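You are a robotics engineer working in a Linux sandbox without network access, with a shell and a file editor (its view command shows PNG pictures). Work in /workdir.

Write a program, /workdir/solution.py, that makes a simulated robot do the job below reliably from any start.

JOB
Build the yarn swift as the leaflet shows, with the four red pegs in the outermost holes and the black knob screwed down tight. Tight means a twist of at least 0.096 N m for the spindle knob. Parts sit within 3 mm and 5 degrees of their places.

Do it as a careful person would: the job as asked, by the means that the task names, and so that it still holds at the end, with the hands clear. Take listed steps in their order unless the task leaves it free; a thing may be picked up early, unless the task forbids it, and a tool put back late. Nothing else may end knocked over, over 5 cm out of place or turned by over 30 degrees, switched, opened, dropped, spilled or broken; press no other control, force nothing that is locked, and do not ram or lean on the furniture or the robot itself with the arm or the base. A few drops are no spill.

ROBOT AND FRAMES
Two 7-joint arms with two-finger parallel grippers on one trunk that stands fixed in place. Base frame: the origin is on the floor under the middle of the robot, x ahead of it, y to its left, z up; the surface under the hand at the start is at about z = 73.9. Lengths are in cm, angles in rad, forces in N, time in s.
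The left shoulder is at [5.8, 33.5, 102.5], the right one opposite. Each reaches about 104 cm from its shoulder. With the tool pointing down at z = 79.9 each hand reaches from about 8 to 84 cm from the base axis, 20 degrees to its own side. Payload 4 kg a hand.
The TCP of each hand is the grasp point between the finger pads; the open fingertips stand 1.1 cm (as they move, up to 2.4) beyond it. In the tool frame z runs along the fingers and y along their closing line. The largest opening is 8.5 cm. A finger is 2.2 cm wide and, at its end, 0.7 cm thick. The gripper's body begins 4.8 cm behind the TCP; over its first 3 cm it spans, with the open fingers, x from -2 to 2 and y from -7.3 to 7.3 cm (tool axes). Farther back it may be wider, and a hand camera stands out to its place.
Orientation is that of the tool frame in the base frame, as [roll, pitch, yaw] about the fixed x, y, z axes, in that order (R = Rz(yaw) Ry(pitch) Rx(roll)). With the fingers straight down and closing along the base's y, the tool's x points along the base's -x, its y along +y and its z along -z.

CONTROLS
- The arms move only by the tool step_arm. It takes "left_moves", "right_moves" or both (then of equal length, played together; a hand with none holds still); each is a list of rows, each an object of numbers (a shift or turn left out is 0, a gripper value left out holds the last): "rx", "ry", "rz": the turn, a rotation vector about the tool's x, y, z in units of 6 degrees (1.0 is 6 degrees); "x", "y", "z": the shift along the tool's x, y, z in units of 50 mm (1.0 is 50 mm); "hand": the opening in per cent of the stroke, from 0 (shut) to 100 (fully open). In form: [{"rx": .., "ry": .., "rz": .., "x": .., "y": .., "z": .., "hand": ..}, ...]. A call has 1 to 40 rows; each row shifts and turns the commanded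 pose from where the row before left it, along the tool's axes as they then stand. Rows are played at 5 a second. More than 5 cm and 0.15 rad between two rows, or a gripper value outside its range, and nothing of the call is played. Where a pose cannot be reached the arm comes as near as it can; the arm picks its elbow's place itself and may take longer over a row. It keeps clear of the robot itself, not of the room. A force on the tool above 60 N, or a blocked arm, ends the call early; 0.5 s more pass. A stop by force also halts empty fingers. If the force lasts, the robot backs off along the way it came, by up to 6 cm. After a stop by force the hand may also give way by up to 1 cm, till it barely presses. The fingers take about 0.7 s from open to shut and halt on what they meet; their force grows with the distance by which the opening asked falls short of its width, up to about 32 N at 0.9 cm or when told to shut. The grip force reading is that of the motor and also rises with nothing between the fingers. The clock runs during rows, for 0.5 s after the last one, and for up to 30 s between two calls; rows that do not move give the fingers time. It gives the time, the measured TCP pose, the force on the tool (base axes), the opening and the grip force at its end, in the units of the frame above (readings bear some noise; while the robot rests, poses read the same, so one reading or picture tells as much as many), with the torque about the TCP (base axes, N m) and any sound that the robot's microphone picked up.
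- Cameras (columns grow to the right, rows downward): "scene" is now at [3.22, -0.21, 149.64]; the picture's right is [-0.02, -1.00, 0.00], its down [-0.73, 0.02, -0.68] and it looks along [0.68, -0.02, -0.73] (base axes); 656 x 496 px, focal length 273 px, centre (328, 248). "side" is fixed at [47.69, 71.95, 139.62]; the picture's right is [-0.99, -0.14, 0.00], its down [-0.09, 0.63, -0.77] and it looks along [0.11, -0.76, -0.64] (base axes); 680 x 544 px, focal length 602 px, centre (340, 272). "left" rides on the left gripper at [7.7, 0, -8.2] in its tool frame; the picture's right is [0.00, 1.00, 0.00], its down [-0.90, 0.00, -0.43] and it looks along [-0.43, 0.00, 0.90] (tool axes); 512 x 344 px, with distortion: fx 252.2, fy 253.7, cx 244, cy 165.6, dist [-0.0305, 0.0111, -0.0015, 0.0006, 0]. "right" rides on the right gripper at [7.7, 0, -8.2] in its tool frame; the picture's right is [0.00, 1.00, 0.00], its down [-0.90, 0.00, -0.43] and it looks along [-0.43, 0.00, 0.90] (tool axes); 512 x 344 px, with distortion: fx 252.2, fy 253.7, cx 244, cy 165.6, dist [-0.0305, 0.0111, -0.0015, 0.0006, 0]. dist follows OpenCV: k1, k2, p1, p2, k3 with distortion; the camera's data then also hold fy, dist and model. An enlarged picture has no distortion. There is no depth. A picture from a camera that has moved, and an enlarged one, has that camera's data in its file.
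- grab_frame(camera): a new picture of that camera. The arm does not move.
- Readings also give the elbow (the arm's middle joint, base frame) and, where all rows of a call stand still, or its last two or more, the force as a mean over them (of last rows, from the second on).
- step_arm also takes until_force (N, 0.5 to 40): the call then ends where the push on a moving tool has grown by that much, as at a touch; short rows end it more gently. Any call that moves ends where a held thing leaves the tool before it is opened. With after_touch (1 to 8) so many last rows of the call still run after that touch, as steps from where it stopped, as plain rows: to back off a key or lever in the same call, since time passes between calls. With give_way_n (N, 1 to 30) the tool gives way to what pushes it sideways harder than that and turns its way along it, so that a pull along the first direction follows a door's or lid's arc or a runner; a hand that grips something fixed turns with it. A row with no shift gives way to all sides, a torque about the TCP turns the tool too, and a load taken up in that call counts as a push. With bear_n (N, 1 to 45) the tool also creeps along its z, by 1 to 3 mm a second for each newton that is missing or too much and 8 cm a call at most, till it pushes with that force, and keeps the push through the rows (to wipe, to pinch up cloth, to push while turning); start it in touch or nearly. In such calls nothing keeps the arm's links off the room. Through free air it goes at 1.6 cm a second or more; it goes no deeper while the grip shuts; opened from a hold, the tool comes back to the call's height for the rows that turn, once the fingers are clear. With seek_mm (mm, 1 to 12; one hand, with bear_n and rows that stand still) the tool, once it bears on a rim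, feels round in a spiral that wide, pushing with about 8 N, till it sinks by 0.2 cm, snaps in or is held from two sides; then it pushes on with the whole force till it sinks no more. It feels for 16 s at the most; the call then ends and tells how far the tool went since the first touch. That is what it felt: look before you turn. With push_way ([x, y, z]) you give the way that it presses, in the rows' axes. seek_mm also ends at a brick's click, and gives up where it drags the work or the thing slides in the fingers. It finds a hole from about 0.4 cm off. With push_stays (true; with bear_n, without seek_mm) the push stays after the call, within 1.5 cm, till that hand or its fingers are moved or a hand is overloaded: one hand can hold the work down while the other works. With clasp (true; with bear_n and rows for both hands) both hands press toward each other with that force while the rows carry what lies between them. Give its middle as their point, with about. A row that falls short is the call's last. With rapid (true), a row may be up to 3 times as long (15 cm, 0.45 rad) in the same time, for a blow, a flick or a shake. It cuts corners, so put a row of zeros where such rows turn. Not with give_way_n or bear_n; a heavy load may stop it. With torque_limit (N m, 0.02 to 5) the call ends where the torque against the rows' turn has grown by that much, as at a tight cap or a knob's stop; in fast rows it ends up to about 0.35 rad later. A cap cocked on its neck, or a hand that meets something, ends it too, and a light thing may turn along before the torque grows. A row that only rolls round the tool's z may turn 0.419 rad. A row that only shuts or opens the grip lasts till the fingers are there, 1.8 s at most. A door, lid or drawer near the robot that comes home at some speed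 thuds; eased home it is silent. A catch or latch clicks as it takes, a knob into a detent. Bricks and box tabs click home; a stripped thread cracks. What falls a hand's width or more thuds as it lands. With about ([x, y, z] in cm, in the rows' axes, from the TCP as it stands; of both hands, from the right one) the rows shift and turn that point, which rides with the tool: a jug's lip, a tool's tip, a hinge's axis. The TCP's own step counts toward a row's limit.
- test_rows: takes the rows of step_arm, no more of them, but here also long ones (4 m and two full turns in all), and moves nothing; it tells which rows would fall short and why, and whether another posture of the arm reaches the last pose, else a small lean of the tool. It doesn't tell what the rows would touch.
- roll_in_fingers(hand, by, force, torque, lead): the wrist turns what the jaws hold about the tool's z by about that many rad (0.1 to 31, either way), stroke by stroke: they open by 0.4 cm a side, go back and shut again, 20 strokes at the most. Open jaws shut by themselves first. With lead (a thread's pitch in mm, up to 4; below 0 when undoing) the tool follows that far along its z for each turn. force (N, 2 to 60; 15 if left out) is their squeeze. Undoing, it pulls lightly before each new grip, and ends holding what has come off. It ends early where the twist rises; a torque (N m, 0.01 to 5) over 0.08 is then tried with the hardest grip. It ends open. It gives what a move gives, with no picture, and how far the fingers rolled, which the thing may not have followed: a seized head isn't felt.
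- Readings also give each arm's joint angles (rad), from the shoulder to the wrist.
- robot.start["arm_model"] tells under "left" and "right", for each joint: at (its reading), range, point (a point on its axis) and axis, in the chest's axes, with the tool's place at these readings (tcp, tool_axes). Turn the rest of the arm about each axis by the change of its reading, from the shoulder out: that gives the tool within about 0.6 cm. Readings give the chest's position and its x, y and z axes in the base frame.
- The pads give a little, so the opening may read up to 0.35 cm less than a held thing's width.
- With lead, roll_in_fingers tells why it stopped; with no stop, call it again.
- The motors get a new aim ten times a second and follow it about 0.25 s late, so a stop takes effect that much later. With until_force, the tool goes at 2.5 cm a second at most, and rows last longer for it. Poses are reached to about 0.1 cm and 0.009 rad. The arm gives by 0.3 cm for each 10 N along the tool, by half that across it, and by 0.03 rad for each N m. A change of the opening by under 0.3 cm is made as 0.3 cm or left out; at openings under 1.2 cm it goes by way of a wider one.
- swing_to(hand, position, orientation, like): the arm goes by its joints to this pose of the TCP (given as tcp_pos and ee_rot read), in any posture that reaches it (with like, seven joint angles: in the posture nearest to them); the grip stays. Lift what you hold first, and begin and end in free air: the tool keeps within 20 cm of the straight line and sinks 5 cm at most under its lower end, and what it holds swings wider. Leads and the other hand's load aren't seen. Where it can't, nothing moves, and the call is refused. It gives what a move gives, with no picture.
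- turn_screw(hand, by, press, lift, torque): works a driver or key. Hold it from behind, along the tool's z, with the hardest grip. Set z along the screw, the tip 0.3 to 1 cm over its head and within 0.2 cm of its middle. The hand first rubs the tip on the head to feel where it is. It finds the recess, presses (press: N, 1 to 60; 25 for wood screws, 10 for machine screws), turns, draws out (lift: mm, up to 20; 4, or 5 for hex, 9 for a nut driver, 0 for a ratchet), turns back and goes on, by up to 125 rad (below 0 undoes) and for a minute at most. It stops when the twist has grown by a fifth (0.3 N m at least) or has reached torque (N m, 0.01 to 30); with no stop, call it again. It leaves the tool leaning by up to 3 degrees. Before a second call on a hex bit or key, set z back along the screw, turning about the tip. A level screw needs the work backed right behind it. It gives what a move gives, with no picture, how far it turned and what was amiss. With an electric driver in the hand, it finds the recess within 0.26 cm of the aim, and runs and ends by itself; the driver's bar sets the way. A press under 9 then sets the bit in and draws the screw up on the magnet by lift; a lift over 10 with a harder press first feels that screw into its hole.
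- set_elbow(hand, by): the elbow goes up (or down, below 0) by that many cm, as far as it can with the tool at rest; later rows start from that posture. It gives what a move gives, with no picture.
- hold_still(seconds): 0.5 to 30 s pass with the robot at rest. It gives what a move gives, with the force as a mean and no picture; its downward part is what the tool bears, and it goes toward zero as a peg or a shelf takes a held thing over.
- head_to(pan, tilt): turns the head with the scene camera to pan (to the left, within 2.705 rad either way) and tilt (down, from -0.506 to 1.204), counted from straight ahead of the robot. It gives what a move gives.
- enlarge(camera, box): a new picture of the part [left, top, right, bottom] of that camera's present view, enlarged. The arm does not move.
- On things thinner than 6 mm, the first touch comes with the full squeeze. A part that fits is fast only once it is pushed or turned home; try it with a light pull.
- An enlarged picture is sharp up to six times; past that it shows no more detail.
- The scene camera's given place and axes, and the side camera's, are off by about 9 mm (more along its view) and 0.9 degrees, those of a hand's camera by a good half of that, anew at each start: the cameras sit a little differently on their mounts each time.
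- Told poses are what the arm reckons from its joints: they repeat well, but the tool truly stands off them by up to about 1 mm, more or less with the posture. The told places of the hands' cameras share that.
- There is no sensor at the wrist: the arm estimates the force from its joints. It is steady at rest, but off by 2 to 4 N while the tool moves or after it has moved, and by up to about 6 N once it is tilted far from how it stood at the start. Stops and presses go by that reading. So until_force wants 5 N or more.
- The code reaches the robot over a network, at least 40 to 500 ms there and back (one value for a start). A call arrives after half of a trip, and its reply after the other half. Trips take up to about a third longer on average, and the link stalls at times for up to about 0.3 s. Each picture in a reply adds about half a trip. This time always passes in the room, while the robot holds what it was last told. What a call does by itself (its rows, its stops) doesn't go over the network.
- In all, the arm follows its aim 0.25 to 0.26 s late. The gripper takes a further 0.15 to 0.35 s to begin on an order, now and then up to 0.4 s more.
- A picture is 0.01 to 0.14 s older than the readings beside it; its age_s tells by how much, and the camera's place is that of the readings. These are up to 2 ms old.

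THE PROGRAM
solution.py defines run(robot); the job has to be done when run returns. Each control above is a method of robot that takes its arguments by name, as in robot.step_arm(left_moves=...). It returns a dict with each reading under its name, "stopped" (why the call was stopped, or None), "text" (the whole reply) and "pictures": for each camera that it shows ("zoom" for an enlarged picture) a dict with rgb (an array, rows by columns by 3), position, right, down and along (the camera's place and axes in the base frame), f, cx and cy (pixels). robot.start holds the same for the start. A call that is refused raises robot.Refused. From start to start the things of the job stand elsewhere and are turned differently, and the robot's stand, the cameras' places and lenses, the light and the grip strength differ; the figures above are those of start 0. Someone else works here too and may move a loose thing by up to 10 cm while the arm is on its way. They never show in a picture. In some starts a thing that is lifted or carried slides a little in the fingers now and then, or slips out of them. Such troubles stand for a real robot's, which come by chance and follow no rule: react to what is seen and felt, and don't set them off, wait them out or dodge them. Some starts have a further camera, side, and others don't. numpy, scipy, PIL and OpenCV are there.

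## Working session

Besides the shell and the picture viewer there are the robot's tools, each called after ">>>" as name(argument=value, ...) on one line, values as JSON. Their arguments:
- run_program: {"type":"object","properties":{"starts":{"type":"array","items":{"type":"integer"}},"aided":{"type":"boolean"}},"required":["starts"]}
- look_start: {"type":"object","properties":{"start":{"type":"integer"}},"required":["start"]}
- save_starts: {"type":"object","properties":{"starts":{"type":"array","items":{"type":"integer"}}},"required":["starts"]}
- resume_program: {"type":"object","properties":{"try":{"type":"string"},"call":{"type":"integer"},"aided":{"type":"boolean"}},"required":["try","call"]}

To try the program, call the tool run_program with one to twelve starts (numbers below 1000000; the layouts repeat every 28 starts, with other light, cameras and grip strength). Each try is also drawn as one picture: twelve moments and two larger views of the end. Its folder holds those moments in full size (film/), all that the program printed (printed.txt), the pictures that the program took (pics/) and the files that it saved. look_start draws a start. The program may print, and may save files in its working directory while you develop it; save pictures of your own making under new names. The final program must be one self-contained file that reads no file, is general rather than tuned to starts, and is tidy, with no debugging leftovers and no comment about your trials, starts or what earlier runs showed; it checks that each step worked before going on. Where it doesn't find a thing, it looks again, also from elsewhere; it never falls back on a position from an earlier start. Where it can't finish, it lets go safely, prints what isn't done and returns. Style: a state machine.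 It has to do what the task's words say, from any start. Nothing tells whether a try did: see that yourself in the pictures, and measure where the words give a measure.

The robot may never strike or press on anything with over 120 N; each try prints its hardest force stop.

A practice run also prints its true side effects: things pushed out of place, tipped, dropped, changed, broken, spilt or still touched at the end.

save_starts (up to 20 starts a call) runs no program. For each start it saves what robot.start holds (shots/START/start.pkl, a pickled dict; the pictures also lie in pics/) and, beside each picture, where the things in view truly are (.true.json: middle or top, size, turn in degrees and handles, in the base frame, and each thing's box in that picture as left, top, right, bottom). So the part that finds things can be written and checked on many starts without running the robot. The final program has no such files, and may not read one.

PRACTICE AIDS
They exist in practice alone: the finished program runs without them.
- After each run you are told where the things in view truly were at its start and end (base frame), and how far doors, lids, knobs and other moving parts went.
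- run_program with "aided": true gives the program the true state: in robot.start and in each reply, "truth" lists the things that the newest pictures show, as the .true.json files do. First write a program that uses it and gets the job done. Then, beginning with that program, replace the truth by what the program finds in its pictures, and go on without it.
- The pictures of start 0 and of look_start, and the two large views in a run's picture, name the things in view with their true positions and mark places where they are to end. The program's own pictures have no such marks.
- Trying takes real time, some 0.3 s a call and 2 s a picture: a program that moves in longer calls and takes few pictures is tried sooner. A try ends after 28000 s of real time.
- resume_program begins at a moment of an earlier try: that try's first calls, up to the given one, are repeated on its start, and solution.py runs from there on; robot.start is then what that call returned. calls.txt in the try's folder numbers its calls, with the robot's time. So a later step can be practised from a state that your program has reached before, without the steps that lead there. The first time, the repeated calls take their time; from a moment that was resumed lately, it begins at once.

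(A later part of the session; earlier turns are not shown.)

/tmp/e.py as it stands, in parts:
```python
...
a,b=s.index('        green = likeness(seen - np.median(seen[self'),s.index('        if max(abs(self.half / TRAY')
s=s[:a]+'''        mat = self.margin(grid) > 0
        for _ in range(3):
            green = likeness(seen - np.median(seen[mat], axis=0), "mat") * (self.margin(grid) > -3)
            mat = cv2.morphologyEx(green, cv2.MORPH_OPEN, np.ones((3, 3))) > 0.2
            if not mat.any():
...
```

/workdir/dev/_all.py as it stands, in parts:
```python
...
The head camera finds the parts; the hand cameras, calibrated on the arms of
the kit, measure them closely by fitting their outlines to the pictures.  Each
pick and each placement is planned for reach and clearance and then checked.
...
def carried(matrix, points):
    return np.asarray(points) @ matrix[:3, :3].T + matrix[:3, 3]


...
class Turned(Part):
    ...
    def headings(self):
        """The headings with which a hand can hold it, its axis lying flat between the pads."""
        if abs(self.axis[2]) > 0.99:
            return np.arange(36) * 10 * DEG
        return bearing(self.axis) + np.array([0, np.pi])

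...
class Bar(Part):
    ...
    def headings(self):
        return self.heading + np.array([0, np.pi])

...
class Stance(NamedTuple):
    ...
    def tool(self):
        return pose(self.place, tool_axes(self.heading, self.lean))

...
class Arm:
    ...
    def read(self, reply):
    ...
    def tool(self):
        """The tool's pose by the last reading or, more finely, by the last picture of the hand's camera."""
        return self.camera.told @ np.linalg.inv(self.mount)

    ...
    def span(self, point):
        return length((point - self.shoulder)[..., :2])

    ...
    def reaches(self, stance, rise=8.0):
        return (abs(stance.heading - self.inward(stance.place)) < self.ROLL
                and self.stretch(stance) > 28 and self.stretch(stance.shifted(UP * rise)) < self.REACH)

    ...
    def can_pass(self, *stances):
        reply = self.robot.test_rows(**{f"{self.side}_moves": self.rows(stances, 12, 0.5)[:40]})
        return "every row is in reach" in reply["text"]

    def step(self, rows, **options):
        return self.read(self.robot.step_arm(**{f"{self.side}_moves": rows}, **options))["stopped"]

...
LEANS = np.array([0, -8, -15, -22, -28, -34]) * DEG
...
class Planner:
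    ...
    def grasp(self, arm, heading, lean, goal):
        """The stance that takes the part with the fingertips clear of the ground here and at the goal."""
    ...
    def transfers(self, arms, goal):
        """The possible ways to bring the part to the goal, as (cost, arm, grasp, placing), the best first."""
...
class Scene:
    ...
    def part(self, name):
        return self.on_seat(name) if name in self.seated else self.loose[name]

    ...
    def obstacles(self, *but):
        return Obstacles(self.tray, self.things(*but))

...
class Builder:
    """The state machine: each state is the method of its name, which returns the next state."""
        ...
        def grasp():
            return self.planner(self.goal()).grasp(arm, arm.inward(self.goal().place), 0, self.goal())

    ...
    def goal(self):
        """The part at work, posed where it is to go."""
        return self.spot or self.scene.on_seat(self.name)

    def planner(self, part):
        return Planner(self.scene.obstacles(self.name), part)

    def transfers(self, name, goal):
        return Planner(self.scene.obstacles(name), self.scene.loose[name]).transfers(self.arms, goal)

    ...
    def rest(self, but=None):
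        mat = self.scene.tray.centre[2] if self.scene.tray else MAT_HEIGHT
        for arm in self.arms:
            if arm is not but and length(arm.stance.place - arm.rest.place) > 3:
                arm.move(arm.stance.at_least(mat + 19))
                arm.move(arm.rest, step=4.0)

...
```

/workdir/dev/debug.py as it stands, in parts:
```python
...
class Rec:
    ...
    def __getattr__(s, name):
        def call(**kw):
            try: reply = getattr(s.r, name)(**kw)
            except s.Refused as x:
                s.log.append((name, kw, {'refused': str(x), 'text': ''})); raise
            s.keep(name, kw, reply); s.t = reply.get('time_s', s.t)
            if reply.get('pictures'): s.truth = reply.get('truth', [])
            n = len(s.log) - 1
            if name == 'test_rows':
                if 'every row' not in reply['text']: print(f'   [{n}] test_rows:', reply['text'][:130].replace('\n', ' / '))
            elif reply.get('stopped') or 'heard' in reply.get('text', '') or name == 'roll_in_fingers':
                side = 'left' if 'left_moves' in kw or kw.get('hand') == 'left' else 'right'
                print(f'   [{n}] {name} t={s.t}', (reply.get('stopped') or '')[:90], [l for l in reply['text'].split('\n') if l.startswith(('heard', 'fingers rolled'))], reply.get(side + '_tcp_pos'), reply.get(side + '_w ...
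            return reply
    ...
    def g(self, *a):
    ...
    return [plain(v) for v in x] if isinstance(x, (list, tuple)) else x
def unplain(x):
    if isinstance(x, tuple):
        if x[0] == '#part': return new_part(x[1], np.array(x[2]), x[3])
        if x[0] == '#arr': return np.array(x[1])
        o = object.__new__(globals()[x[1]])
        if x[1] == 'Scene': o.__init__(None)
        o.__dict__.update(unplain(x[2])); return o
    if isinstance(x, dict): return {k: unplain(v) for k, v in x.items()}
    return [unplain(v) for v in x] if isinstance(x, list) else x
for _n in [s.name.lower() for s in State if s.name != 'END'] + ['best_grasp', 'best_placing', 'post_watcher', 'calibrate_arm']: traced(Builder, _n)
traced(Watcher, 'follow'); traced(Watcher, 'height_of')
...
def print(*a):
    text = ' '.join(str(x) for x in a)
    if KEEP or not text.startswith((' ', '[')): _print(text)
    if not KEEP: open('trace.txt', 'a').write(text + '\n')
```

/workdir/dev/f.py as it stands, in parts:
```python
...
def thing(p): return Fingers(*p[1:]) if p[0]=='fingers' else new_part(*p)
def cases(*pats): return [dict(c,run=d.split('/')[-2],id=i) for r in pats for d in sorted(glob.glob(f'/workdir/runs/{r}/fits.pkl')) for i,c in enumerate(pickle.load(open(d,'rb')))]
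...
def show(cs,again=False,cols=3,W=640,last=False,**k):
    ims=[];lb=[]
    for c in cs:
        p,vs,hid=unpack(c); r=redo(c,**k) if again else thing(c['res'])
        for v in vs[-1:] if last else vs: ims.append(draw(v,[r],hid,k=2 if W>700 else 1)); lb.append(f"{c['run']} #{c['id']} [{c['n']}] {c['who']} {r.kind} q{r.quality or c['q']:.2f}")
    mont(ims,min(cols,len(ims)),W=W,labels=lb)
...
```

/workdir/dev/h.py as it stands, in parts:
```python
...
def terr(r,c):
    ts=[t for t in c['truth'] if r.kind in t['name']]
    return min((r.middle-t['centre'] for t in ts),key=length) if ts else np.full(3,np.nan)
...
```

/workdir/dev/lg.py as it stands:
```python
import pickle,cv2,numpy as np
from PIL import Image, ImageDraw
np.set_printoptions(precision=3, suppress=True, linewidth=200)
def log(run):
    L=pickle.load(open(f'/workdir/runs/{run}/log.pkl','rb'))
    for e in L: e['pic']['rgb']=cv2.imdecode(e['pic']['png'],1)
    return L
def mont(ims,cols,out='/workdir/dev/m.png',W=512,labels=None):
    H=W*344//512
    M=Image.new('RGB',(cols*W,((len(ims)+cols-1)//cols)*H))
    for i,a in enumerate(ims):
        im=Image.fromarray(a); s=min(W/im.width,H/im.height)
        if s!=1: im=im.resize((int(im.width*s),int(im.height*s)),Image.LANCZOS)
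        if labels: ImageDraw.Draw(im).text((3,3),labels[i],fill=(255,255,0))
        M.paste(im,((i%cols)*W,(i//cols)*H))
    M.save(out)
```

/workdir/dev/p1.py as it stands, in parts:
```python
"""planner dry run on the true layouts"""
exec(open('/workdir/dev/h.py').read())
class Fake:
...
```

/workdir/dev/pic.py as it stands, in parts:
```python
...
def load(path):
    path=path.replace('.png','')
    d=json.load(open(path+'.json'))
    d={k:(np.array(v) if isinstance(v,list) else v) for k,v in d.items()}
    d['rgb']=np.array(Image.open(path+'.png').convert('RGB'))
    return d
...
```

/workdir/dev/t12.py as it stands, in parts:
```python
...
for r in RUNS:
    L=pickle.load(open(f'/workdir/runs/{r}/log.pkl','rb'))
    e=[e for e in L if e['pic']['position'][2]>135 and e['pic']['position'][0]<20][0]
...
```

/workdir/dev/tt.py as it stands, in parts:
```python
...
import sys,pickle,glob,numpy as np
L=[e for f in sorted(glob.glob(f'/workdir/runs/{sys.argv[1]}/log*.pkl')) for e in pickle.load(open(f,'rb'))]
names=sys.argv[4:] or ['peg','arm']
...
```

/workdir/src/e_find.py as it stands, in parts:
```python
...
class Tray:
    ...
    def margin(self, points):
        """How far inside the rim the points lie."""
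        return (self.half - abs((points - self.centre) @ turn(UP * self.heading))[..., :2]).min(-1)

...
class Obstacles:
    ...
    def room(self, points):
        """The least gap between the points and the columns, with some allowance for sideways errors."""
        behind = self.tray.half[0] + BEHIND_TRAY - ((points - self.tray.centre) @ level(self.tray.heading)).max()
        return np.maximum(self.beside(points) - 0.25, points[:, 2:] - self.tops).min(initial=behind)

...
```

```bash
cd /workdir && cat > dev/rel.py <<'EOF'
"""rel.py PATTERN: every call in which a peg standing on the cross was thrown, and every peg release"""
import sys,pickle,glob,numpy as np,re,os
for d in sorted(glob.glob('/workdir/runs/'+sys.argv[1])):
    if not os.path.exists(d+'/trace.txt'): continue
    ways={int(m.group(1)):m.group(2) for m in re.finditer(r'\[(\d+)\] #\d+ (way.*)',open(d+'/trace.txt').read())}
    L=[(n,kw,{k:v for k,v in q.items() if k!='pictures'}) for f in sorted(glob.glob(d+'/log*.pkl')) for n,kw,q in pickle.load(open(f,'rb'))]
    last=None; W={}
    for i,(n,kw,q) in enumerate(L):
        if n!='step_arm' or 'truth' not in q: continue
        side='left' if 'left_moves' in kw else 'right'
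        T=q['truth']; bars=[t for t in T if 'arm' in t['name']]; pegs=[t for t in T if 'peg' in t['name'] and 'red' in t['name']]
        if len(bars)<2: continue
        z=bars[0]['centre'][2]; sc=bars[0]['size'][0]/42
        up=[t for t in pegs if t['tilt']<10 and abs(t['centre'][2]-z-3.9)<2 and abs(np.hypot(*np.subtract(t['centre'],bars[0]['centre'])[:2])-19.1*sc)<1]
        down=[t for t in pegs if t['tilt']>20]
        rows=kw[side+'_moves']; w=q[side+'_width']
        rel='hand' in rows[0] and 1.3<W.get(side,9)<1.9 and w>2
        W[side]=w
        yaw=[b['yaw'] for b in bars]
        if last and (rel or (len(down)>last[1] and len(up)<last[0])):
            print(d.split('/')[-1],i,'REL' if rel else 'move',f'up {last[0]}->{len(up)}','THROWN' if len(up)<last[0] else '      ','dyaw',np.subtract(yaw,last[2]),'tilt',[b['tilt'] for b in bars],f'depth {1.23*sc:.2f}',ways.get(i-1,'')[:80])
        last=len(up),len(down),yaw
EOF
python3 dev/rel.py '02*'
```

```text
021_start0 99 REL up 0->0        dyaw [0. 0.] tilt [0, 0] depth 1.23 
021_start0 500 REL up 1->1        dyaw [1. 0.] tilt [0, 0] depth 1.23 way [ 0.01 -0.09  1.17] tcpz 83.7 mouthz 80.05 tip -0.4 q[0.96 0.92]
021_start0 562 REL up 2->2        dyaw [0. 0.] tilt [0, 0] depth 1.23 way [-0.01 -0.07  1.31] tcpz 83.61 mouthz 80.09 tip -0.1 q[0.99 0.94]
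021_start0 628 REL up 3->3        dyaw [0. 0.] tilt [0, 0] depth 1.23 way [0.03 0.02 1.18] tcpz 83.46 mouthz 80.01 tip 0.4 q[0.97 0.94]
021_start0 748 REL up 4->1 THROWN dyaw [-5. -6.] tilt [0, 4] depth 1.23 way [-0.08  0.1   1.15] tcpz 84.24 mouthz 80.59 tip 0.2 q[0.98 1.  ]
021_start0 749 move up 1->0 THROWN dyaw [7. 8.] tilt [0, 1] depth 1.23 
021_start14 366 REL up 1->1        dyaw [0. 0.] tilt [0, 0] depth 1.24 way [0.01 0.05 1.27] tcpz 83.96 mouthz 80.52 tip -0.1 q[0.94 0.97]
021_start14 429 REL up 2->2        dyaw [0. 0.] tilt [0, 0] depth 1.24 way [ 0.03 -0.01  1.22] tcpz 84.06 mouthz 80.53 tip 0.6 q[1.   0.92]
021_start14 492 REL up 3->3        dyaw [0. 0.] tilt [0, 0] depth 1.24 way [ 0.02 -0.04  1.12] tcpz 84.0 mouthz 80.45 tip 0.7 q[0.96 0.96]
021_start14 564 REL up 4->4        dyaw [0. 0.] tilt [0, 0] depth 1.24 way [ 0.04 -0.04  1.16] tcpz 84.11 mouthz 80.35 tip 0.2 q[0.96 0.96]
021_start3 383 REL up 1->1        dyaw [0. 0.] tilt [0, 0] depth 1.25 way [0.03 0.09 1.25] tcpz 84.04 mouthz 80.76 tip 0.1 q[1.   0.83]
021_start3 459 REL up 2->2        dyaw [0. 0.] tilt [0, 0] depth 1.25 way [-0.02 -0.07  1.21] tcpz 84.26 mouthz 80.70 tip -0.4 q[0.99 0.93]
021_start3 521 REL up 3->3        dyaw [0. 0.] tilt [0, 0] depth 1.25 way [-0.07 -0.1   1.19] tcpz 83.99 mouthz 80.48 tip 0.3 q[0.95 0.99]
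021_start3 598 REL up 4->4        dyaw [0. 0.] tilt [0, 0] depth 1.25 way [-0.02  0.05  1.22] tcpz 83.96 mouthz 80.65 tip -0.5 q[0.96 0.99]
021_start9 495 REL up 0->0        dyaw [0. 0.] tilt [0, 0] depth 1.24 
021_start9 556 REL up 1->1        dyaw [0. 0.] tilt [0, 0] depth 1.24 way [0.07 0.05 1.19] tcpz 82.74 mouthz 79.21 tip 0.8 q[0.96 0.91]
021_start9 600 REL up 1->1        dyaw [0. 0.] tilt [0, 0] depth 1.24 
021_start9 659 REL up 2->2        dyaw [0. 0.] tilt [0, 0] depth 1.24 way [-0.02 -0.04  1.18] tcpz 82.92 mouthz 79.24 tip 0.3 q[0.97 0.97]
021_start9 729 REL up 3->3        dyaw [0. 0.] tilt [0, 0] depth 1.24 way [ 0.01 -0.02  1.2 ] tcpz 82.59 mouthz 79.07 tip -0.1 q[0.91 0.88]
021_start9 860 REL up 3->3        dyaw [0. 0.] tilt [0, 1] depth 1.24 
021_start9 966 move up 4->0 THROWN dyaw [0. 0.] tilt [0, 0] depth 1.24 
021_start9 970 REL up 0->0        dyaw [0. 0.] tilt [0, 0] depth 1.24 
021_start9 1122 REL up 1->1        dyaw [0. 0.] tilt [0, 0] depth 1.24 way [0.08 0.06 1.19] tcpz 82.5 mouthz 79.30 tip 1.1 q[0.96 0.86]
021_start9 1197 REL up 2->2        dyaw [0. 0.] tilt [0, 0] depth 1.24 way [ 0.03 -0.09  1.21] tcpz 84.75 mouthz 79.18 tip -0.2 q[0.96 0.98]
023_start0 100 REL up 0->0        dyaw [0. 0.] tilt [0, 0] depth 1.23 
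023_start0 450 REL up 1->1        dyaw [0. 0.] tilt [0, 0] depth 1.23 way [0.04 0.02 1.18] tcpz 83.58 pressed 0.07 tip [0.6 0.3] q[0.99 0.  ]
023_start0 542 REL up 2->2        dyaw [0. 0.] tilt [0, 0] depth 1.23 way [-0.02  0.01  1.2 ] tcpz 83.65 pressed 0.03 tip [-1.  -0.2] q[0.99 0.96]
023_start0 633 REL up 3->1 THROWN dyaw [-1. -1.] tilt [0, 1] depth 1.23 way [0.05 0.03 1.19] tcpz 83.55 pressed -0.01 tip [1.1 0.3] q[0.97 0.98]
023_start0 719 REL up 2->2        dyaw [0. 0.] tilt [0, 1] depth 1.23 way [0.01 0.03 1.2 ] tcpz 83.51 pressed 0.01 tip [-0.4  0.6] q[0.97 0.  ]
023_start0 834 REL up 2->2        dyaw [0. 0.] tilt [0, 0] depth 1.23 way [ 0.03 -0.    1.12] tcpz 84.19 pressed 0.07 tip [0.2 0.1] q[0.98 0.99]
023_start12 126 REL up 1->1        dyaw [0. 0.] tilt [0, 0] depth 1.24 
023_start12 485 REL up 1->1        dyaw [0. 0.] tilt [0, 0] depth 1.24 way [0.03 0.04 1.26] tcpz 84.16 pressed -0.03 tip [ 0.2 -0.2] q[0.97 0.  ]
023_start12 578 REL up 2->0 THROWN dyaw [-4. -6.] tilt [1, 1] depth 1.24 way [-0.01 -0.04  1.21] tcpz 84.17 pressed 0.02 tip [-0.9 -0.2] q[0.98 0.99]
023_start12 708 REL up 1->1        dyaw [0. 0.] tilt [0, 0] depth 1.24 way [-0.   -0.04  1.18] tcpz 84.16 pressed 0.02 tip [ 0.3 -0.1] q[0.96 0.  ]
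023_start12 798 REL up 2->2        dyaw [0. 0.] tilt [0, 0] depth 1.24 way [ 0.01 -0.02  1.2 ] tcpz 84.41 pressed -0.00 tip [-0.3  0.6] q[0.97 0.95]
023_start12 828 REL up 2->2        dyaw [0. 0.] tilt [0, 0] depth 1.24 
023_start12 917 REL up 3->3        dyaw [0. 0.] tilt [0, 1] depth 1.24 way [-0.01 -0.06  1.13] tcpz 85.08 pressed 0.10 tip [-0.3  0.3] q[0.91 0.93]
023_start12 968 REL up 3->3        dyaw [0. 0.] tilt [0, 1] depth 1.24 
023_start13 484 REL up 1->1        dyaw [0. 0.] tilt [0, 0] depth 1.28 way [ 0.07 -0.01  1.26] tcpz 83.89 pressed -0.03 tip [-0.1 -0. ] q[0.97 0.  ]
023_start13 573 REL up 2->2        dyaw [0. 0.] tilt [0, 0] depth 1.28 way [0.02 0.04 1.3 ] tcpz 83.66 pressed -0.00 tip [-0.3  0.2] q[0.99 0.96]
023_start13 667 REL up 3->3        dyaw [0. 0.] tilt [0, 1] depth 1.28 way [0.04 0.01 1.24] tcpz 83.53 pressed 0.04 tip [-0.   0.2] q[0.9 0. ]
023_start13 775 REL up 4->4        dyaw [0. 0.] tilt [0, 0] depth 1.28 way [ 0.03 -0.04  1.17] tcpz 83.81 pressed 0.10 tip [ 0.4 -0.7] q[0.91 0.93]
023_start17 448 REL up 1->1        dyaw [0. 0.] tilt [0, 0] depth 1.21 way [-0.02  0.02  1.07] tcpz 83.13 pressed 0.07 tip [-0.4  0.4] q[0.96 1.  ]
023_start17 538 REL up 2->2        dyaw [0. 0.] tilt [0, 0] depth 1.21 way [ 0.01 -0.02  1.16] tcpz 83.05 pressed 0.08 tip [-0.6 -0.2] q[1. 0.]
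023_start17 635 REL up 3->3        dyaw [0. 0.] tilt [0, 4] depth 1.21 way [-0.03  0.02  1.17] tcpz 83.13 pressed 0.02 tip [-0.3 -0.6] q[0.95 0.  ]
023_start17 745 REL up 4->4        dyaw [0. 0.] tilt [0, 0] depth 1.21 way [0.06 0.03 1.18] tcpz 82.94 pressed 0.03 tip [-0.1 -0.2] q[0.93 0.  ]
023_start7 426 REL up 1->1        dyaw [0. 0.] tilt [0, 0] depth 1.21 way [0.01 0.06 1.23] tcpz 83.82 pressed 0.03 tip [0.8 0. ] q[0.97 0.  ]
023_start7 556 REL up 2->2        dyaw [0. 0.] tilt [0, 0] depth 1.21 way [-0.02  0.01  1.17] tcpz 84.18 pressed 0.03 tip [-0.2  0.8] q[1. 0.]
023_start7 665 REL up 3->3        dyaw [0. 0.] tilt [0, 3] depth 1.21 way [0.01 0.02 1.17] tcpz 83.82 pressed 0.01 tip [ 0.1 -0.2] q[0.98 0.  ]
```

```bash
cd /workdir && sed -n '266,272p;322,328p;359,374p;406,432p' runs/023_start12/trace.txt | cut -c1-200; grep -h test_rows runs/02[13]*/trace.txt | cut -c1-170 | sed 's/\[[0-9]*\]//' | sort | uniq -c | sort -rn | head -30; python3 - <<'EOF'
import pickle
s=pickle.load(open('/workdir/shots/0/start.pkl','rb'))
import json
print(json.dumps(s['arm_model'])[:2500])
L=pickle.load(open('/workdir/runs/023_start12/log06.pkl','rb'))
print(L[982-900][2]['text'])
EOF
```

```text
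[597] t=1096.0 CHOOSE peg 2 left
[597] t=1096.0 FETCH peg 2 left
   grasp left [75.17 50.3  79.92] h-34 l-15
   [603] #260 sight l peg q0.89 moved [-0.15 -0.19  0.08] err [ 0.02 -0.03 -0.09] tilt 0.0/0
[605] t=1123.9 LINE_UP peg 2 left
   placing [58.68 41.81 84.24] h-29 l-15
   [613] #261 __init__ r pale q0.97 moved [ 0.13 -0.07 -0.05] err [ 0.17  0.04 -0.05] tilt 0.2/0 dyaw -0.2
[724] t=1270.2 FETCH peg 1 left
   grasp left [76.77 45.09 79.22] h-49 l-22
   [730] #329 sight l peg q0.92 moved [-0.95 -0.59  0.7 ] err [-0.06  0.   -0.16] tilt 0.0/0
   grasp left [75.83 44.4  79.94] h-9 l-15
   [735] #330 sight l peg q0.92 moved [-0.02  0.01 -0.05] err [-0.09  0.01 -0.2 ] tilt 0.0/0
[737] t=1301.6 LINE_UP peg 1 left
   placing [77.14  8.2  84.24] h19 l-15
[814] t=1400.5 FETCH peg 3 left spot [64.64 16.93 75.96] axis [-0.6 -0.8  0. ]
   grasp left [58.57 51.17 77.81] h20 l-8
   [819] #374 sight l peg q0.95 moved [-0.07 -0.16  0.17] err [0.02 0.01 0.01] tilt 89.3/90
[821] t=1422.3 SET_DOWN peg 3 left spot [64.64 16.93 75.96] axis [-0.6 -0.8  0. ]
   placing [62.18 13.62 77.83] h-107 l-7
   [832] #375 sight l peg q0.97 moved [ 0.17 -0.18 -0.03] err [-0.04  0.   -0.01] tilt 89.6/90
[832] t=1446.6 SURVEY peg 3 left spot [64.64 16.93 75.96] axis [-0.6 -0.8  0. ]
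   [837] #377 find_cross s pale q0.98 moved [ 0.05 -0.14 -0.02] err [-0.01  0.07 -0.02] tilt 0.2/0 dyaw -0.3
   [840] #380 confirm s peg q0.70 moved [ 0.03 -0.01 -0.05] err [-0.01 -0.01 -0.05] tilt 89.6/90
[841] t=1456.5 CHOOSE peg 3 left spot [64.64 16.93 75.96] axis [-0.6 -0.8  0. ]
[841] t=1456.5 FETCH peg 3 left
   grasp left [61.4  12.14 77.89] h-106 l35
   [847] #382 sight l peg q0.96 moved [ 0.05  0.05 -0.03] err [ 0.01  0.06 -0.04] tilt 90.0/90
[849] t=1481.1 LINE_UP peg 3 left
   placing [82.95 34.21 85.18] h-1 l-55
   [859] #383 __init__ r dark q0.88 moved [ 0.23  0.22 -0.18] err [ 0.17  0.33 -0.18] tilt 0.5/0 dyaw -0.2
[934] t=1593.6 FETCH peg 4 left spot [64.48 -2.64 75.96] axis [-0.15  0.99  0.  ]
   grasp right [78.77 -4.65 77.91] h-5 l-22
   [939] #430 sight r peg q0.96 moved [-0.13 -0.03  0.17] err [ 0.07  0.05 -0.11] tilt 90.4/90
[941] t=1622.4 SET_DOWN peg 4 right spot [64.48 -2.64 75.96] axis [-0.15  0.99  0.  ]
   placing [63.95  0.79 77.97] h68 l-22
   [944] step_arm t=1629.1 stopped in row 9 (right hand): the held thing left the tool; the commanded pose is now the [] [68.15, -0.78, 79.12] [1.3, -2.2, 3.3] 0.0
set_down: the peg is not in the hand
[944] t=1629.1 RECOVER peg 4 right spot [64.48 -2.64 75.96] axis [-0.15  0.99  0.  ]
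[946] t=1633.4 SURVEY peg 4 right spot [64.48 -2.64 75.96] axis [-0.15  0.99  0.  ]
   [951] #432 find_cross s pale q0.98 moved [ 0.06 -0.13 -0.03] err [-0.   -0.02 -0.03] tilt 0.2/0 dyaw -0.3
   [955] #437 identify s peg q0.86 moved [-0.17 -0.5  -0.14] err [ 0.15  0.04 -0.18] tilt 90.1/90
[955] t=1641.0 CHOOSE peg 4 right spot [64.48 -2.64 75.96] axis [-0.15  0.99  0.  ]
[955] t=1641.0 FETCH peg 4 right spot [64.48 -2.64 75.96] axis [-0.15  0.99  0.  ]
   grasp right [71.81 -2.81 77.88] h30 l-15
   [961] #438 sight r peg q0.95 moved [-0.06 -0.01 -0.  ] err [ 0.1   0.04 -0.18] tilt 90.8/90
[963] t=1669.9 SET_DOWN peg 4 right spot [64.48 -2.64 75.96] axis [-0.15  0.99  0.  ]
   placing [63.95  1.11 77.94] h68 l-16
   [972] #439 sight r peg q0.93 moved [ 0.04 -0.07 -0.15] err [ 0.02  0.02 -0.14] tilt 91.1/90
[972] t=1684.1 SURVEY peg 4 right spot [64.48 -2.64 75.96] axis [-0.15  0.99  0.  ]
   [977] #441 find_cross s pale q0.97 moved [ 0.06 -0.13 -0.02] err [-0.   -0.02 -0.02] tilt 0.2/0 dyaw -0.3
[981] t=1693.2 CHOOSE peg 4 right spot [64.48 -2.64 75.96] axis [-0.15  0.99  0.  ]
[981] t=1693.2 FETCH peg 4 right
   [982] test_rows: left hand would fall short: row 6, 7, 8, 11 (row 6: joint 7 at its end (1 is at the shoulder); short by 10.2 cm and 0.332 rad; ano
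fetch: no hand can take the peg 4 where it is to go
[982] t=1693.2 RECOVER peg 4 right
[983] t=1703.5 SURVEY peg 4 right
   [986] #447 find_cross s pale q0.98 moved [ 0.06 -0.13 -0.02] err [-0.   -0.02 -0.02] tilt 0.2/0 dyaw -0.3
     11     test_rows: left hand would fall short: row 6, 7, 8, 11 (row 6: joint 7 at its end (1 is at the shoulder); short by 10.2 cm and 0.332 rad; ano
{"left": {"at": [-0.29531, 0.49323, -0.91054, 1.36415, 0.38502, 1.46747, 2.54661], "range": [[-3.05433, 3.05433], [-2.19911, 2.19911], [-3.05433, 3.05433], [0.03491, 2.53073], [-3.05433, 3.05433], [-2.04204, 2.04204], [-3.05433, 3.05433]], "point": [[6.0, 33.0, -12.84], [5.84, 33.51, 0.0], [15.19, 37.02, 18.53], [24.41, 39.42, 37.3], [41.27, 27.3, 35.38], [49.98, 21.38, 34.28], [49.97, 21.36, 17.54]], "axis": [[0.0, 0.0, -1.0], [-0.291, 0.9567, 0.0], [0.453, 0.1378, 0.8808], [0.4871, 0.7893, -0.374], [0.8238, -0.5574, -0.1035], [0.5604, 0.8282, -0.0004], [-0.0004, -0.0002, -1.0]], "slides": [false, false, false, false, false, false, false], "tcp": [49.96, 21.36, 3.33], "tool_axes": [[-1.0, -0.0001, 0.0004], [-0.0001, 1.0, -0.0002], [-0.0004, -0.0002, -1.0]]}, "right": {"at": [-0.01902, 0.32655, -0.65258, 1.48597, 0.19984, 1.39469, 2.49879], "range": [[-3.05433, 3.05433], [-2.19911, 2.19911], [-3.05433, 3.05433], [0.03491, 2.53073], [-3.05433, 3.05433], [-2.04204, 2.04204], [-3.05433, 3.05433]], "point": [[6.0, -33.0, -12.84], [5.99, -33.54, 0.0], [12.72, -34.3, 19.93], [19.11, -33.92, 39.98], [35.19, -21.11, 36.48], [43.53, -14.84, 34.64], [43.55, -14.82, 17.89]], "axis": [[0.0, 0.0, 1.0], [0.0191, 0.9998, 0.0], [-0.3207, 0.0061, -0.9472], [-0.5599, 0.8054, 0.1948], [-0.7884, -0.5901, 0.1737], [-0.5993, 0.8005, -0.0006], [-0.0016, -0.0004, 1.0]], "slides": [false, false, false, false, false, false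, false], "tcp": [43.57, -14.82, 3.69], "tool_axes": [[-1.0, 0.0001, -0.0016], [0.0001, 1.0, 0.0004], [0.0016, 0.0004, -1.0]]}}
left hand would fall short: row 6, 7, 8, 11 (row 6: joint 7 at its end (1 is at the shoulder); short by 10.2 cm and 0.332 rad; another posture of the arm reaches the last pose)
```

View /workdir/runs/023_start12/film.png

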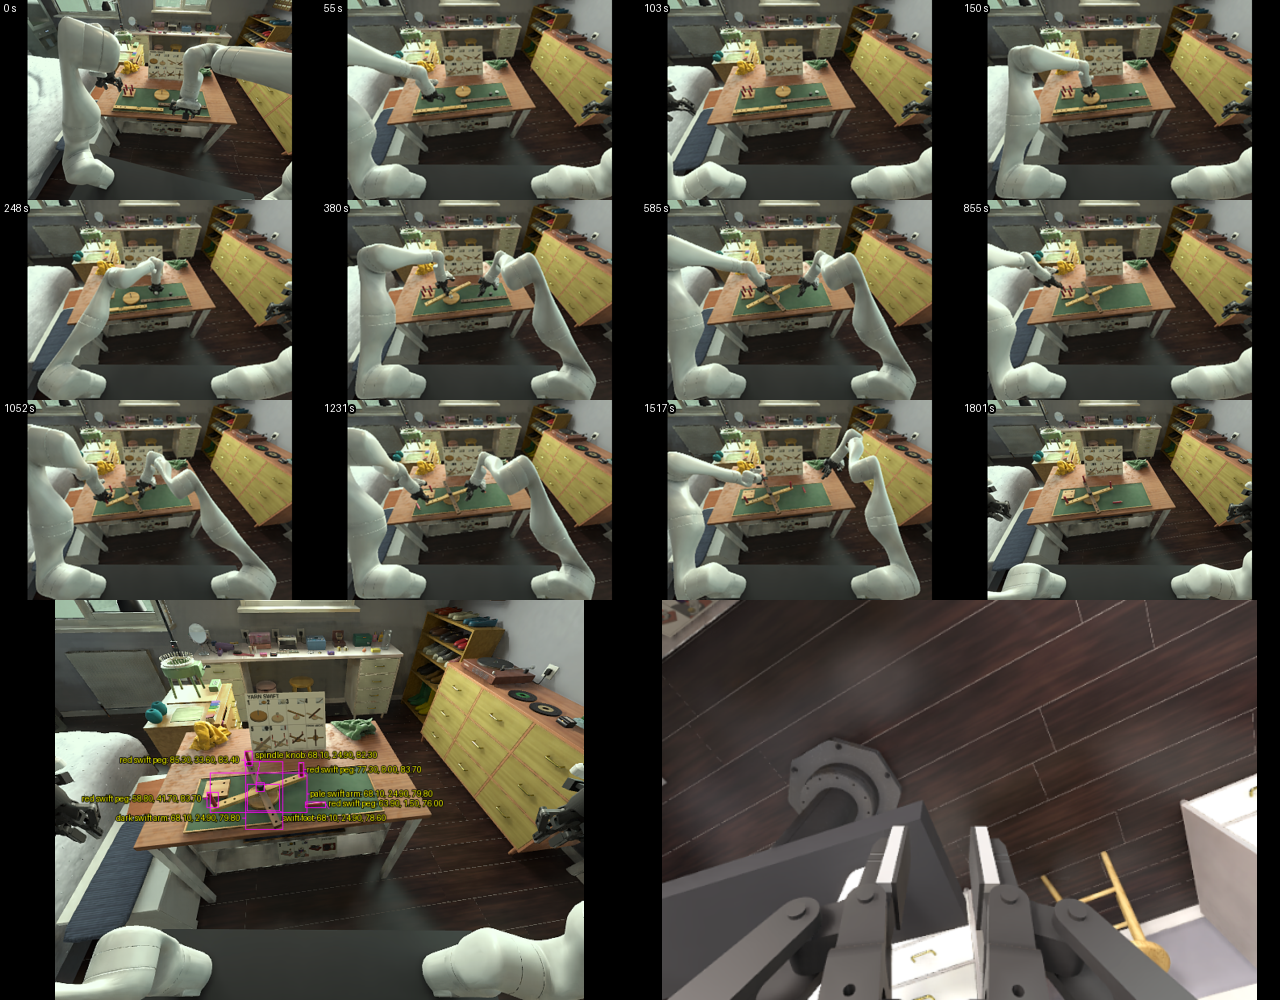

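```bash
cd /workdir && cat dev/p1.py | head -40; cat > dev/st.py <<'EOF'
"""exec me: state(run, call) -> Builder with the recorded state and a robot that can do nothing"""
exec(open('/workdir/dev/h.py').read()); np.set_printoptions(precision=2,suppress=True,linewidth=200)
_d=open('/workdir/dev/debug.py').read(); exec(_d[_d.index('def unplain'):_d.index('for _n in')])
class Dummy:
    Refused=KeyError
    start=pickle.load(open('/workdir/shots/0/start.pkl','rb'))
    def test_rows(s,**k): return {'text':'every row is in reach'}
def builder():
    B=Builder(Dummy()); B.calibrated=True
    for a in B.arms: a.stance=a.rest; a.camera.told=a.rest.tool@a.mount
    return B
def states(run_): return pickle.load(open(f'/workdir/runs/{run_}/states.pkl','rb'))
def state(s):
    B=builder(); d=unplain(s[2]); B.scene,B.name,B.spot,B.arm=d['scene'],d['name'],d['spot'],B.arms[d['arm']]
    return B
EOF
cat > /tmp/a.py <<'EOF'
exec(open('/workdir/dev/st.py').read())
S=[s for s in states('023_start9') if s[1]=='choose']
B=state(S[1]); sc=B.scene
print(sc.tray.centre,np.degrees(sc.tray.heading),sc.tray.half)
for k,p in sc.loose.items(): print(k,p.place,p.axis,[round(a.span(p.place)) for a in B.arms], sc.tray.margin(p.place))
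B.name='collar';B.spot=None
print(len(B.transfers('collar',sc.loose['collar'])))
P=B.planner(sc.loose['collar'])
for a in B.arms:
  for lean in LEANS:
    gs=[P.grasp(a,h,lean,B.goal()) for h in P.part.headings()]
    print(a.side,round(np.degrees(lean)),sum(g is not None for g in gs),sum(a.reaches(g) for g in gs if g),max([P.obstacles.room(carried(g.tool,P.hand)) for g in gs if g and a.reaches(g)],default=None))
EOF
python3 /tmp/a.py; head -60 runs/023_start9/trace.txt | cut -c1-170
```

```text
"""planner dry run on the true layouts"""
exec(open('/workdir/dev/h.py').read())
class Fake:
    Refused=KeyError
    def __init__(s,n): s.start=pickle.load(open(f'/workdir/shots/{n}/start.pkl','rb'))
def world(n):
    B=Builder(Fake(n)); e=shot_truth(n); s=tscale([e]); B.calibrated=True
    T=Tray.__new__(Tray); S=B.scene=Scene(T,s)
    for k in('foot','collar','pale','dark','knob'): S.loose[k]=tpart(tr(e,k)[0],k,s)
    for i,t in enumerate(tr(e,'peg')): S.loose[f'peg {i+1}']=tpart(t,'peg',s)
    f=tr(e,'foot')[0]; T.heading=(f['yaw']+90)*DEG; T.centre=S.loose['foot'].place-6*level(T.heading); T.half=np.array([14.85,40.1])*s
    S.stands=[new_part('stand',p.pose,s) for p in S.loose.values() if p.kind=='peg']
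    for a in B.arms: a.stance=a.rest
    return B
def uv(B,p): return ((p-B.scene.tray.centre)@turn(UP*B.scene.tray.heading))[:2].round(0).astype(int).tolist()
def dry(B,tag,upto=None):
    t0=time.time(); out=[]; S=B.scene
    for _ in range(14):
        st=B.choose()
        if st is State.TIGHTEN: S.tight=True; out.append('screw %.0f'%min(a.span(S.loose['foot'].place) for a in B.arms)); continue
        if st is not State.FETCH or (upto and B.name.startswith(upto)): break
        c,arm,g,p=B.transfers(B.name,B.goal())[0]
        w=''
        if not B.spot:
            seat=SEATS[B.name]; m=seat.mouth(S.part(seat.base)); L=lookouts(B.arms[arm is B.arms[0]],m,p.heading,S.tray,S.things(B.name))
            w=' W%.0f/%.0f/%d'%(nearest(L[0].heading-p.heading-np.pi/2,0,np.pi)/DEG,length((L[0].place-m)[:2]),len(L)) if L else ' WNONE'
        out.append('%s%s %s%.0f/%.0f c%.1f'%(B.name.replace(' ',''),uv(B,B.spot.place) if B.spot else '',arm.side[0],g.lean/DEG,p.lean/DEG,c)+w)
        if B.spot: S.loose[B.name]=B.goal()
        else: S.forget(B.name); S.seated.append(B.name)
    if tag is not None: print(tag,' | '.join(out),'%.1fs'%(time.time()-t0))
if __name__=='__main__' and sys.argv[0].endswith('p1.py'):
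  for n in [int(x) for x in sys.argv[1:]] or range(20):
    try: dry(world(n),n)
    except Setback as x: print(n,'FAIL',x)
[68.96 14.54 73.64] 3.3664568079267148 [14.78 40.43]
pale [55.34 32.34 73.6 ] [0. 0. 1.] [49, 82] 2.221390582212642
dark [63.6  -4.72 73.68] [0. 0. 1.] [69, 64] 8.290547079928697
collar [ 74.11 -16.58  73.27] [0. 0. 1.] [84, 70] 9.060937349905469
knob [ 72.03 -10.62  73.48] [0. 0. 1.] [79, 70] 13.190708679575486
peg 1 [76.36 49.88 73.44] [0. 0. 1.] [72, 109] 5.313414215612001
peg 2 [70.9  43.7  73.45] [0. 0. 1.] [66, 101] 11.124493173246382
peg 3 [70.55 49.51 73.44] [0. 0. 1.] [67, 105] 5.616729502779904
peg 4 [76.76 44.08 73.41] [0. 0. 1.] [72, 105] 5.2558694657427125
foot [66.93 24.97 73.61] [0. 0. 1.] [61, 84] 13.363533917342616
0
left 0 36 0 None
left -8 0 0 None
left -15 0 0 None
left -22 0 0 None
left -28 0 0 None
left -34 0 0 None
right 0 36 0 None
right -8 0 0 None
right -15 0 0 None
right -22 0 0 None
right -28 0 0 None
right -34 0 0 None
[0] t=0 CALIBRATE foot left
   [7] #1 fit_whole_bar s pale q0.71 moved [ 0.06  0.01 -0.03] err [-0.99 -3.69  1.72] tilt 0.7/0 dyaw 0.7
   [7] #2 fit_whole_bar s pale q0.74 moved [-0.01  0.04 -0.04] err [-1.56  3.96  1.71] tilt 0.7/0 dyaw 0.7
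   [8] #5 fit_whole_bar s dark q0.72 moved [-0.07 -0.    0.04] err [-1.5   4.21  2.19] tilt 0.3/0 dyaw 0.3
   [11] #7 fit_whole_bar l pale q0.63 moved [-0.07  0.01  0.02] err [ 0.46 -3.73 -0.15] tilt 0.2/0 dyaw -0.4
   [11] #8 fit_whole_bar l pale q0.68 moved [0.08 0.01 0.02] err [-0.02  3.89 -0.15] tilt 0.1/0 dyaw -0.4
   => q1.00 scale 1.009 err [ 0.16  0.11 -0.45] [ 0.03 -0.06  0.04] [(1.01, array([ 0.14, -0.06, -0.03]))]
   [31] #15 fit_whole_bar r dark q0.67 moved [-0.04 -0.01  0.01] err [ 0.27 -3.87  0.74] tilt 0.3/0 dyaw -0.2
   [31] #16 fit_whole_bar r dark q0.67 moved [ 0.03  0.   -0.03] err [-0.24  3.76  0.7 ] tilt 0.3/0 dyaw -0.2
   => q1.00 scale 1.009 err [ 0.08 -0.2   0.38] [-0.19 -0.19  0.34] [(1.01, array([-0.  , -0.02,  0.05]))]
   [47] #22 fit_whole_bar s pale q0.71 moved [ 0.05 -0.04 -0.01] err [-0.55 -3.45  1.1 ] tilt 0.7/0 dyaw 0.7
   [47] #23 fit_whole_bar s pale q0.73 moved [-0.02  0.05 -0.03] err [-1.13  4.26  1.08] tilt 0.6/0 dyaw 0.7
   [48] #26 fit_whole_bar s dark q0.73 moved [-0.05  0.03  0.02] err [-0.95  4.21  1.51] tilt 0.3/0 dyaw 0.3
[48] t=80.8 SURVEY foot left
   [50] #27 identify s foot q0.98 moved [ 0.22 -0.09 -0.23] err [ 0.27  0.07 -0.27] tilt 0.0/0
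   [53] #30 identify s collar q0.88 moved [-0.65 -0.09 -0.37] err [ 0.41 -0.08 -0.36] tilt 0.0/0
   [54] #31 identify s knob q0.87 moved [-0.89 -0.06 -0.16] err [ 0.23 -0.02 -0.17] tilt 0.0/0
   [55] #32 identify s peg q0.79 moved [-0.47 -0.38 -0.3 ] err [ 0.46  0.38 -0.44] tilt 0.0/0
   [56] #33 identify s peg q0.75 moved [-0.33 -0.27 -0.29] err [ 0.4   0.3  -0.43] tilt 0.0/0
   [57] #34 identify s peg q0.71 moved [-0.58 -0.41 -0.3 ] err [ 0.45  0.31 -0.44] tilt 0.0/0
   [57] #35 identify s peg q0.70 moved [-0.16 -0.08 -0.07] err [-1.56  2.86 -3.74] tilt 85.4/0
   [57] #36 identify s peg q0.59 moved [-0.24 -0.15 -0.04] err [-1.63  2.79 -3.71] tilt 98.2/0
   [58] #37 identify s peg q0.76 moved [-0.64 -0.48 -0.33] err [ 0.56  0.28 -0.47] tilt 0.0/0
[58] t=80.8 CHOOSE foot left
[58] t=80.8 FETCH foot left spot [66.85 24.94 73.64] axis [0. 0. 1.]
   grasp left [74.62 14.76 78.82] h25 l-8
   [64] #38 sight l foot q1.00 moved [-0.24 -0.03  0.22] err [ 0.03  0.04 -0.06] tilt 0.0/0
   grasp left [74.37 14.73 79.04] h25 l-8
   [68] #39 sight l foot q1.00 moved [ 0.01 -0.02 -0.02] err [ 0.04  0.02 -0.08] tilt 0.0/0
[70] t=107.4 SET_DOWN foot left spot [66.85 24.94 73.64] axis [0. 0. 1.]
   placing [66.8  24.94 79.12] h18 l-8
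   [81] #40 sight l foot q0.99 moved [0.02 0.   0.  ] err [ 0.04 -0.03 -0.07] tilt 0.1/0
[81] t=123.3 SURVEY foot left spot [66.85 24.94 73.64] axis [0. 0. 1.]
   [90] #46 confirm s peg q0.89 moved [ 0.02  0.02 -0.02] err [ 0.48  0.39 -0.46] tilt 0.0/0
   [91] #47 confirm s peg q0.84 moved [ 0.04  0.02 -0.04] err [ 0.44  0.32 -0.47] tilt 0.0/0
   [92] #48 confirm s peg q0.79 moved [ 0.02  0.01 -0.02] err [ 0.47  0.32 -0.46] tilt 0.0/0
   [93] #49 confirm s peg q0.90 moved [ 0.02  0.01 -0.02] err [ 0.58  0.3  -0.49] tilt 0.0/0
[93] t=129.9 CHOOSE foot left spot [66.85 24.94 73.64] axis [0. 0. 1.]
choose: there is no way to bring the collar to its seat
[93] t=129.9 RECOVER collar left
[94] t=136.7 SURVEY collar left
   [101] #55 confirm s peg q0.88 moved [ 0.02  0.01 -0.02] err [ 0.48  0.39 -0.46] tilt 0.0/0
   [102] #56 confirm s peg q0.85 moved [ 0.04  0.03 -0.04] err [ 0.44  0.32 -0.47] tilt 0.0/0
   [103] #57 confirm s peg q0.78 moved [ 0.02  0.01 -0.02] err [ 0.47  0.32 -0.46] tilt 0.0/0
   [104] #58 confirm s peg q0.91 moved [ 0.02  0.01 -0.02] err [ 0.58  0.3  -0.49] tilt 0.0/0
[104] t=136.7 CHOOSE collar left
choose: there is no way to bring the collar to its seat
[104] t=136.7 RECOVER collar left
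[105] t=143.3 SURVEY collar left
   [112] #64 confirm s peg q0.89 moved [ 0.02  0.02 -0.02] err [ 0.48  0.39 -0.46] tilt 0.0/0
   [113] #65 confirm s peg q0.86 moved [ 0.04  0.03 -0.04] err [ 0.45  0.33 -0.47] tilt 0.0/0
   [114] #66 confirm s peg q0.78 moved [ 0.02  0.01 -0.02] err [ 0.47  0.32 -0.46] tilt 0.0/0
   [115] #67 confirm s peg q0.91 moved [ 0.02  0.01 -0.02] err [ 0.58  0.3  -0.49] tilt 0.0/0
[115] t=143.3 CHOOSE collar left
choose: there is no way to bring the collar to its seat
[115] t=143.3 RECOVER collar left
[116] t=149.8 SURVEY collar left
   [123] #73 confirm s peg q0.89 moved [ 0.02  0.01 -0.02] err [ 0.48  0.39 -0.46] tilt 0.0/0
   [124] #74 confirm s peg q0.86 moved [ 0.04  0.03 -0.04] err [ 0.45  0.33 -0.47] tilt 0.0/0
   [125] #75 confirm s peg q0.78 moved [ 0.02  0.01 -0.02] err [ 0.47  0.32 -0.46] tilt 0.0/0
```

```bash
cd /workdir && cat > /tmp/b.py <<'EOF'
import pickle,glob,numpy as np
from scipy.spatial.transform import Rotation
out=[]
for d in sorted(glob.glob('/workdir/runs/02[13]_*')):
    for f in sorted(glob.glob(d+'/log*.pkl')):
        for n,kw,q in pickle.load(open(f,'rb')):
            if n=='step_arm' and 'left_tcp_pos' in q:
                s='left' if 'left_moves' in kw else 'right'
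                if len(kw[s+'_moves'])>5: out.append([1 if s=='left' else -1,*q[s+'_tcp_pos'],*q[s+'_ee_rot'],*q[s+'_elbow'],*q[s+'_joint angles']])
np.save('/workdir/dev/joints.npy',np.array(out)); print(len(out))
EOF
python3 /tmp/b.py; cat > /tmp/c.py <<'EOF'
import numpy as np
from scipy.spatial.transform import Rotation
np.set_printoptions(precision=2,suppress=True,linewidth=200)
J=np.load('/workdir/dev/joints.npy'); n=lambda v:v/np.linalg.norm(v)
res=[]
for r in J:
    s=r[0];R=Rotation.from_euler('xyz',r[4:7]).as_matrix();sh=np.array([6,33.3*s,102.5]);W=r[1:4]-31*R[:,2];E=r[7:10];q=r[10:]
    u=n(W-sh);up=n(np.array([0,0,1])-u*u[2]);side=np.cross(up,u)*s
    sw=np.arctan2((E-sh)@side,(E-sh)@up)
    d=np.linalg.norm(W-sh);a=(42.1**2-31.45**2+d*d)/2/d;h=np.sqrt(max(0,42.1**2-a*a))
    E0=sh+a*u+h*up;f=n(W-E0);ft=R.T@f
    res.append([s,np.degrees(sw),q[5],np.arccos(ft[2]),q[6],np.arctan2(ft[1],ft[0]),q[4],q[2],d,np.linalg.norm(E-sh),np.linalg.norm(E-W)])
res=np.array(res)
for s in(1,-1):
    x=res[res[:,0]==s];print(s,len(x));print(np.percentile(x,[0,5,50,95,100],axis=0))
    print('q6 err',np.percentile(x[:,2]-x[:,3],[0,5,50,95,100]),'q7 err',np.percentile((x[:,4]+x[:,5]+np.pi)%(2*np.pi)-np.pi,[0,5,50,95,100]),np.percentile((x[:,4]-x[:,5]+np.pi)%(2*np.pi)-np.pi,[0,5,50,95,100]))
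EOF
python3 /tmp/c.py
```

```text
1245
1 788
[[  1.   -52.54  -1.57   0.2   -2.    -3.13  -2.49  -1.83  28.6   41.89  31.3 ]
 [  1.   -25.37   0.46   0.46  -1.09  -1.42  -0.66  -0.74  42.46  41.97  31.36]
 [  1.    -0.97   1.     0.96   0.14  -0.    -0.04   0.09  56.41  42.09  31.42]
 [  1.    32.72   1.33   1.31   1.13   1.2    0.63   0.82  69.51  42.22  31.48]
 [  1.    57.27   1.86   1.87   2.7    3.13   0.86   1.5   71.28  42.33  31.55]]
q6 err [-2.87 -0.03  0.01  0.14  0.34] q7 err [-3.1  -0.48  0.04  0.54  3.14] [-3.14 -2.09  0.11  2.44  3.12]
-1 457
[[ -1.   -48.86  -0.15   0.01  -1.88  -1.95  -1.25  -1.26  28.21  41.93  31.32]
 [ -1.   -32.8    0.69   0.65  -1.63  -1.8   -1.02  -0.81  43.35  42.    31.36]
 [ -1.    -0.57   1.23   1.16  -0.15   0.01  -0.02   0.14  52.51  42.1   31.43]
 [ -1.    32.47   1.44   1.38   0.95   1.29   0.66   1.    69.87  42.24  31.48]
 [ -1.    48.05   1.64   1.58   1.72   3.13   0.98   1.39  72.65  42.3   31.52]]
q6 err [-0.3  -0.    0.02  0.25  0.57] q7 err [-3.14 -2.82  0.67  3.02  3.12] [-0.96 -0.45  0.03  0.32  2.97]
```

```bash
cd /workdir && cat > /tmp/a.py <<'EOF'
exec(open('/workdir/dev/f.py').read())
C=[c for c in cases('023_*') if c['who']=='height_of' and c['part'][0]=='peg']
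for c in C:
    r=thing(c['res']); print(c['run'],c['id'],f"q{c['q']:.2f}",r.middle-thing(c['part']).middle,terr(r,c))
bad=[c for c in C if abs(terr(thing(c['res']),c)[2])>0.15 and c['q']>0.5]
show(bad[:6])
EOF
python3 /tmp/a.py
```

```text
023_start0 179 q0.94 [ 0.01 -0.01  0.07] [ 0.21  0.2  -0.09]
023_start0 226 q1.00 [ 0.01  0.01 -0.23] [ 0.1  -0.06 -0.21]
023_start0 271 q0.96 [0.05 0.   0.08] [ 0.11  0.13 -0.01]
023_start0 322 q0.97 [-0.01  0.01 -0.27] [ 0.   -0.02 -0.2 ]
023_start0 378 q0.92 [ 0.03 -0.    0.34] [0.11 0.17 0.27]
023_start12 200 q0.93 [-0.01  0.03 -0.17] [ 0.16  0.16 -0.23]
023_start12 247 q0.21 [ 0.12  0.02 -0.05] [ 0.4  -9.33  7.66]
023_start12 322 q0.97 [-0.03  0.05  0.  ] [0.09 0.06 0.04]
023_start12 367 q0.89 [-0.01 -0.    0.08] [0.14 0.25 0.03]
023_start12 423 q0.92 [0.01 0.03 0.07] [0.22 0.28 0.02]
023_start13 192 q0.91 [ 0.02 -0.    0.08] [ 0.14  0.3  -0.03]
023_start13 237 q0.97 [ 0.03  0.01 -0.11] [ 0.01  0.13 -0.21]
023_start13 284 q0.95 [-0.01  0.03  0.05] [ 0.05  0.11 -0.01]
023_start13 341 q1.00 [0.03 0.01 0.04] [-0.08  0.48 -0.1 ]
023_start17 179 q0.93 [0.01 0.02 0.06] [0.04 0.14 0.04]
023_start17 224 q0.93 [ 0.02  0.06 -0.02] [-0.06  0.03 -0.07]
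023_start17 273 q0.72 [-0.01  0.05  0.03] [-0.07  0.09  0.02]
023_start17 332 q0.94 [ 0.1  -0.03  0.07] [0.08 0.21 0.06]
023_start7 174 q0.89 [ 0.01 -0.01  0.15] [-0.01 -0.    0.37]
023_start7 244 q0.94 [-0.02  0.   -0.18] [ 0.02 -0.06 -0.01]
023_start7 295 q0.98 [ 0.    0.01 -0.44] [-0.08 -0.03 -0.21]
```

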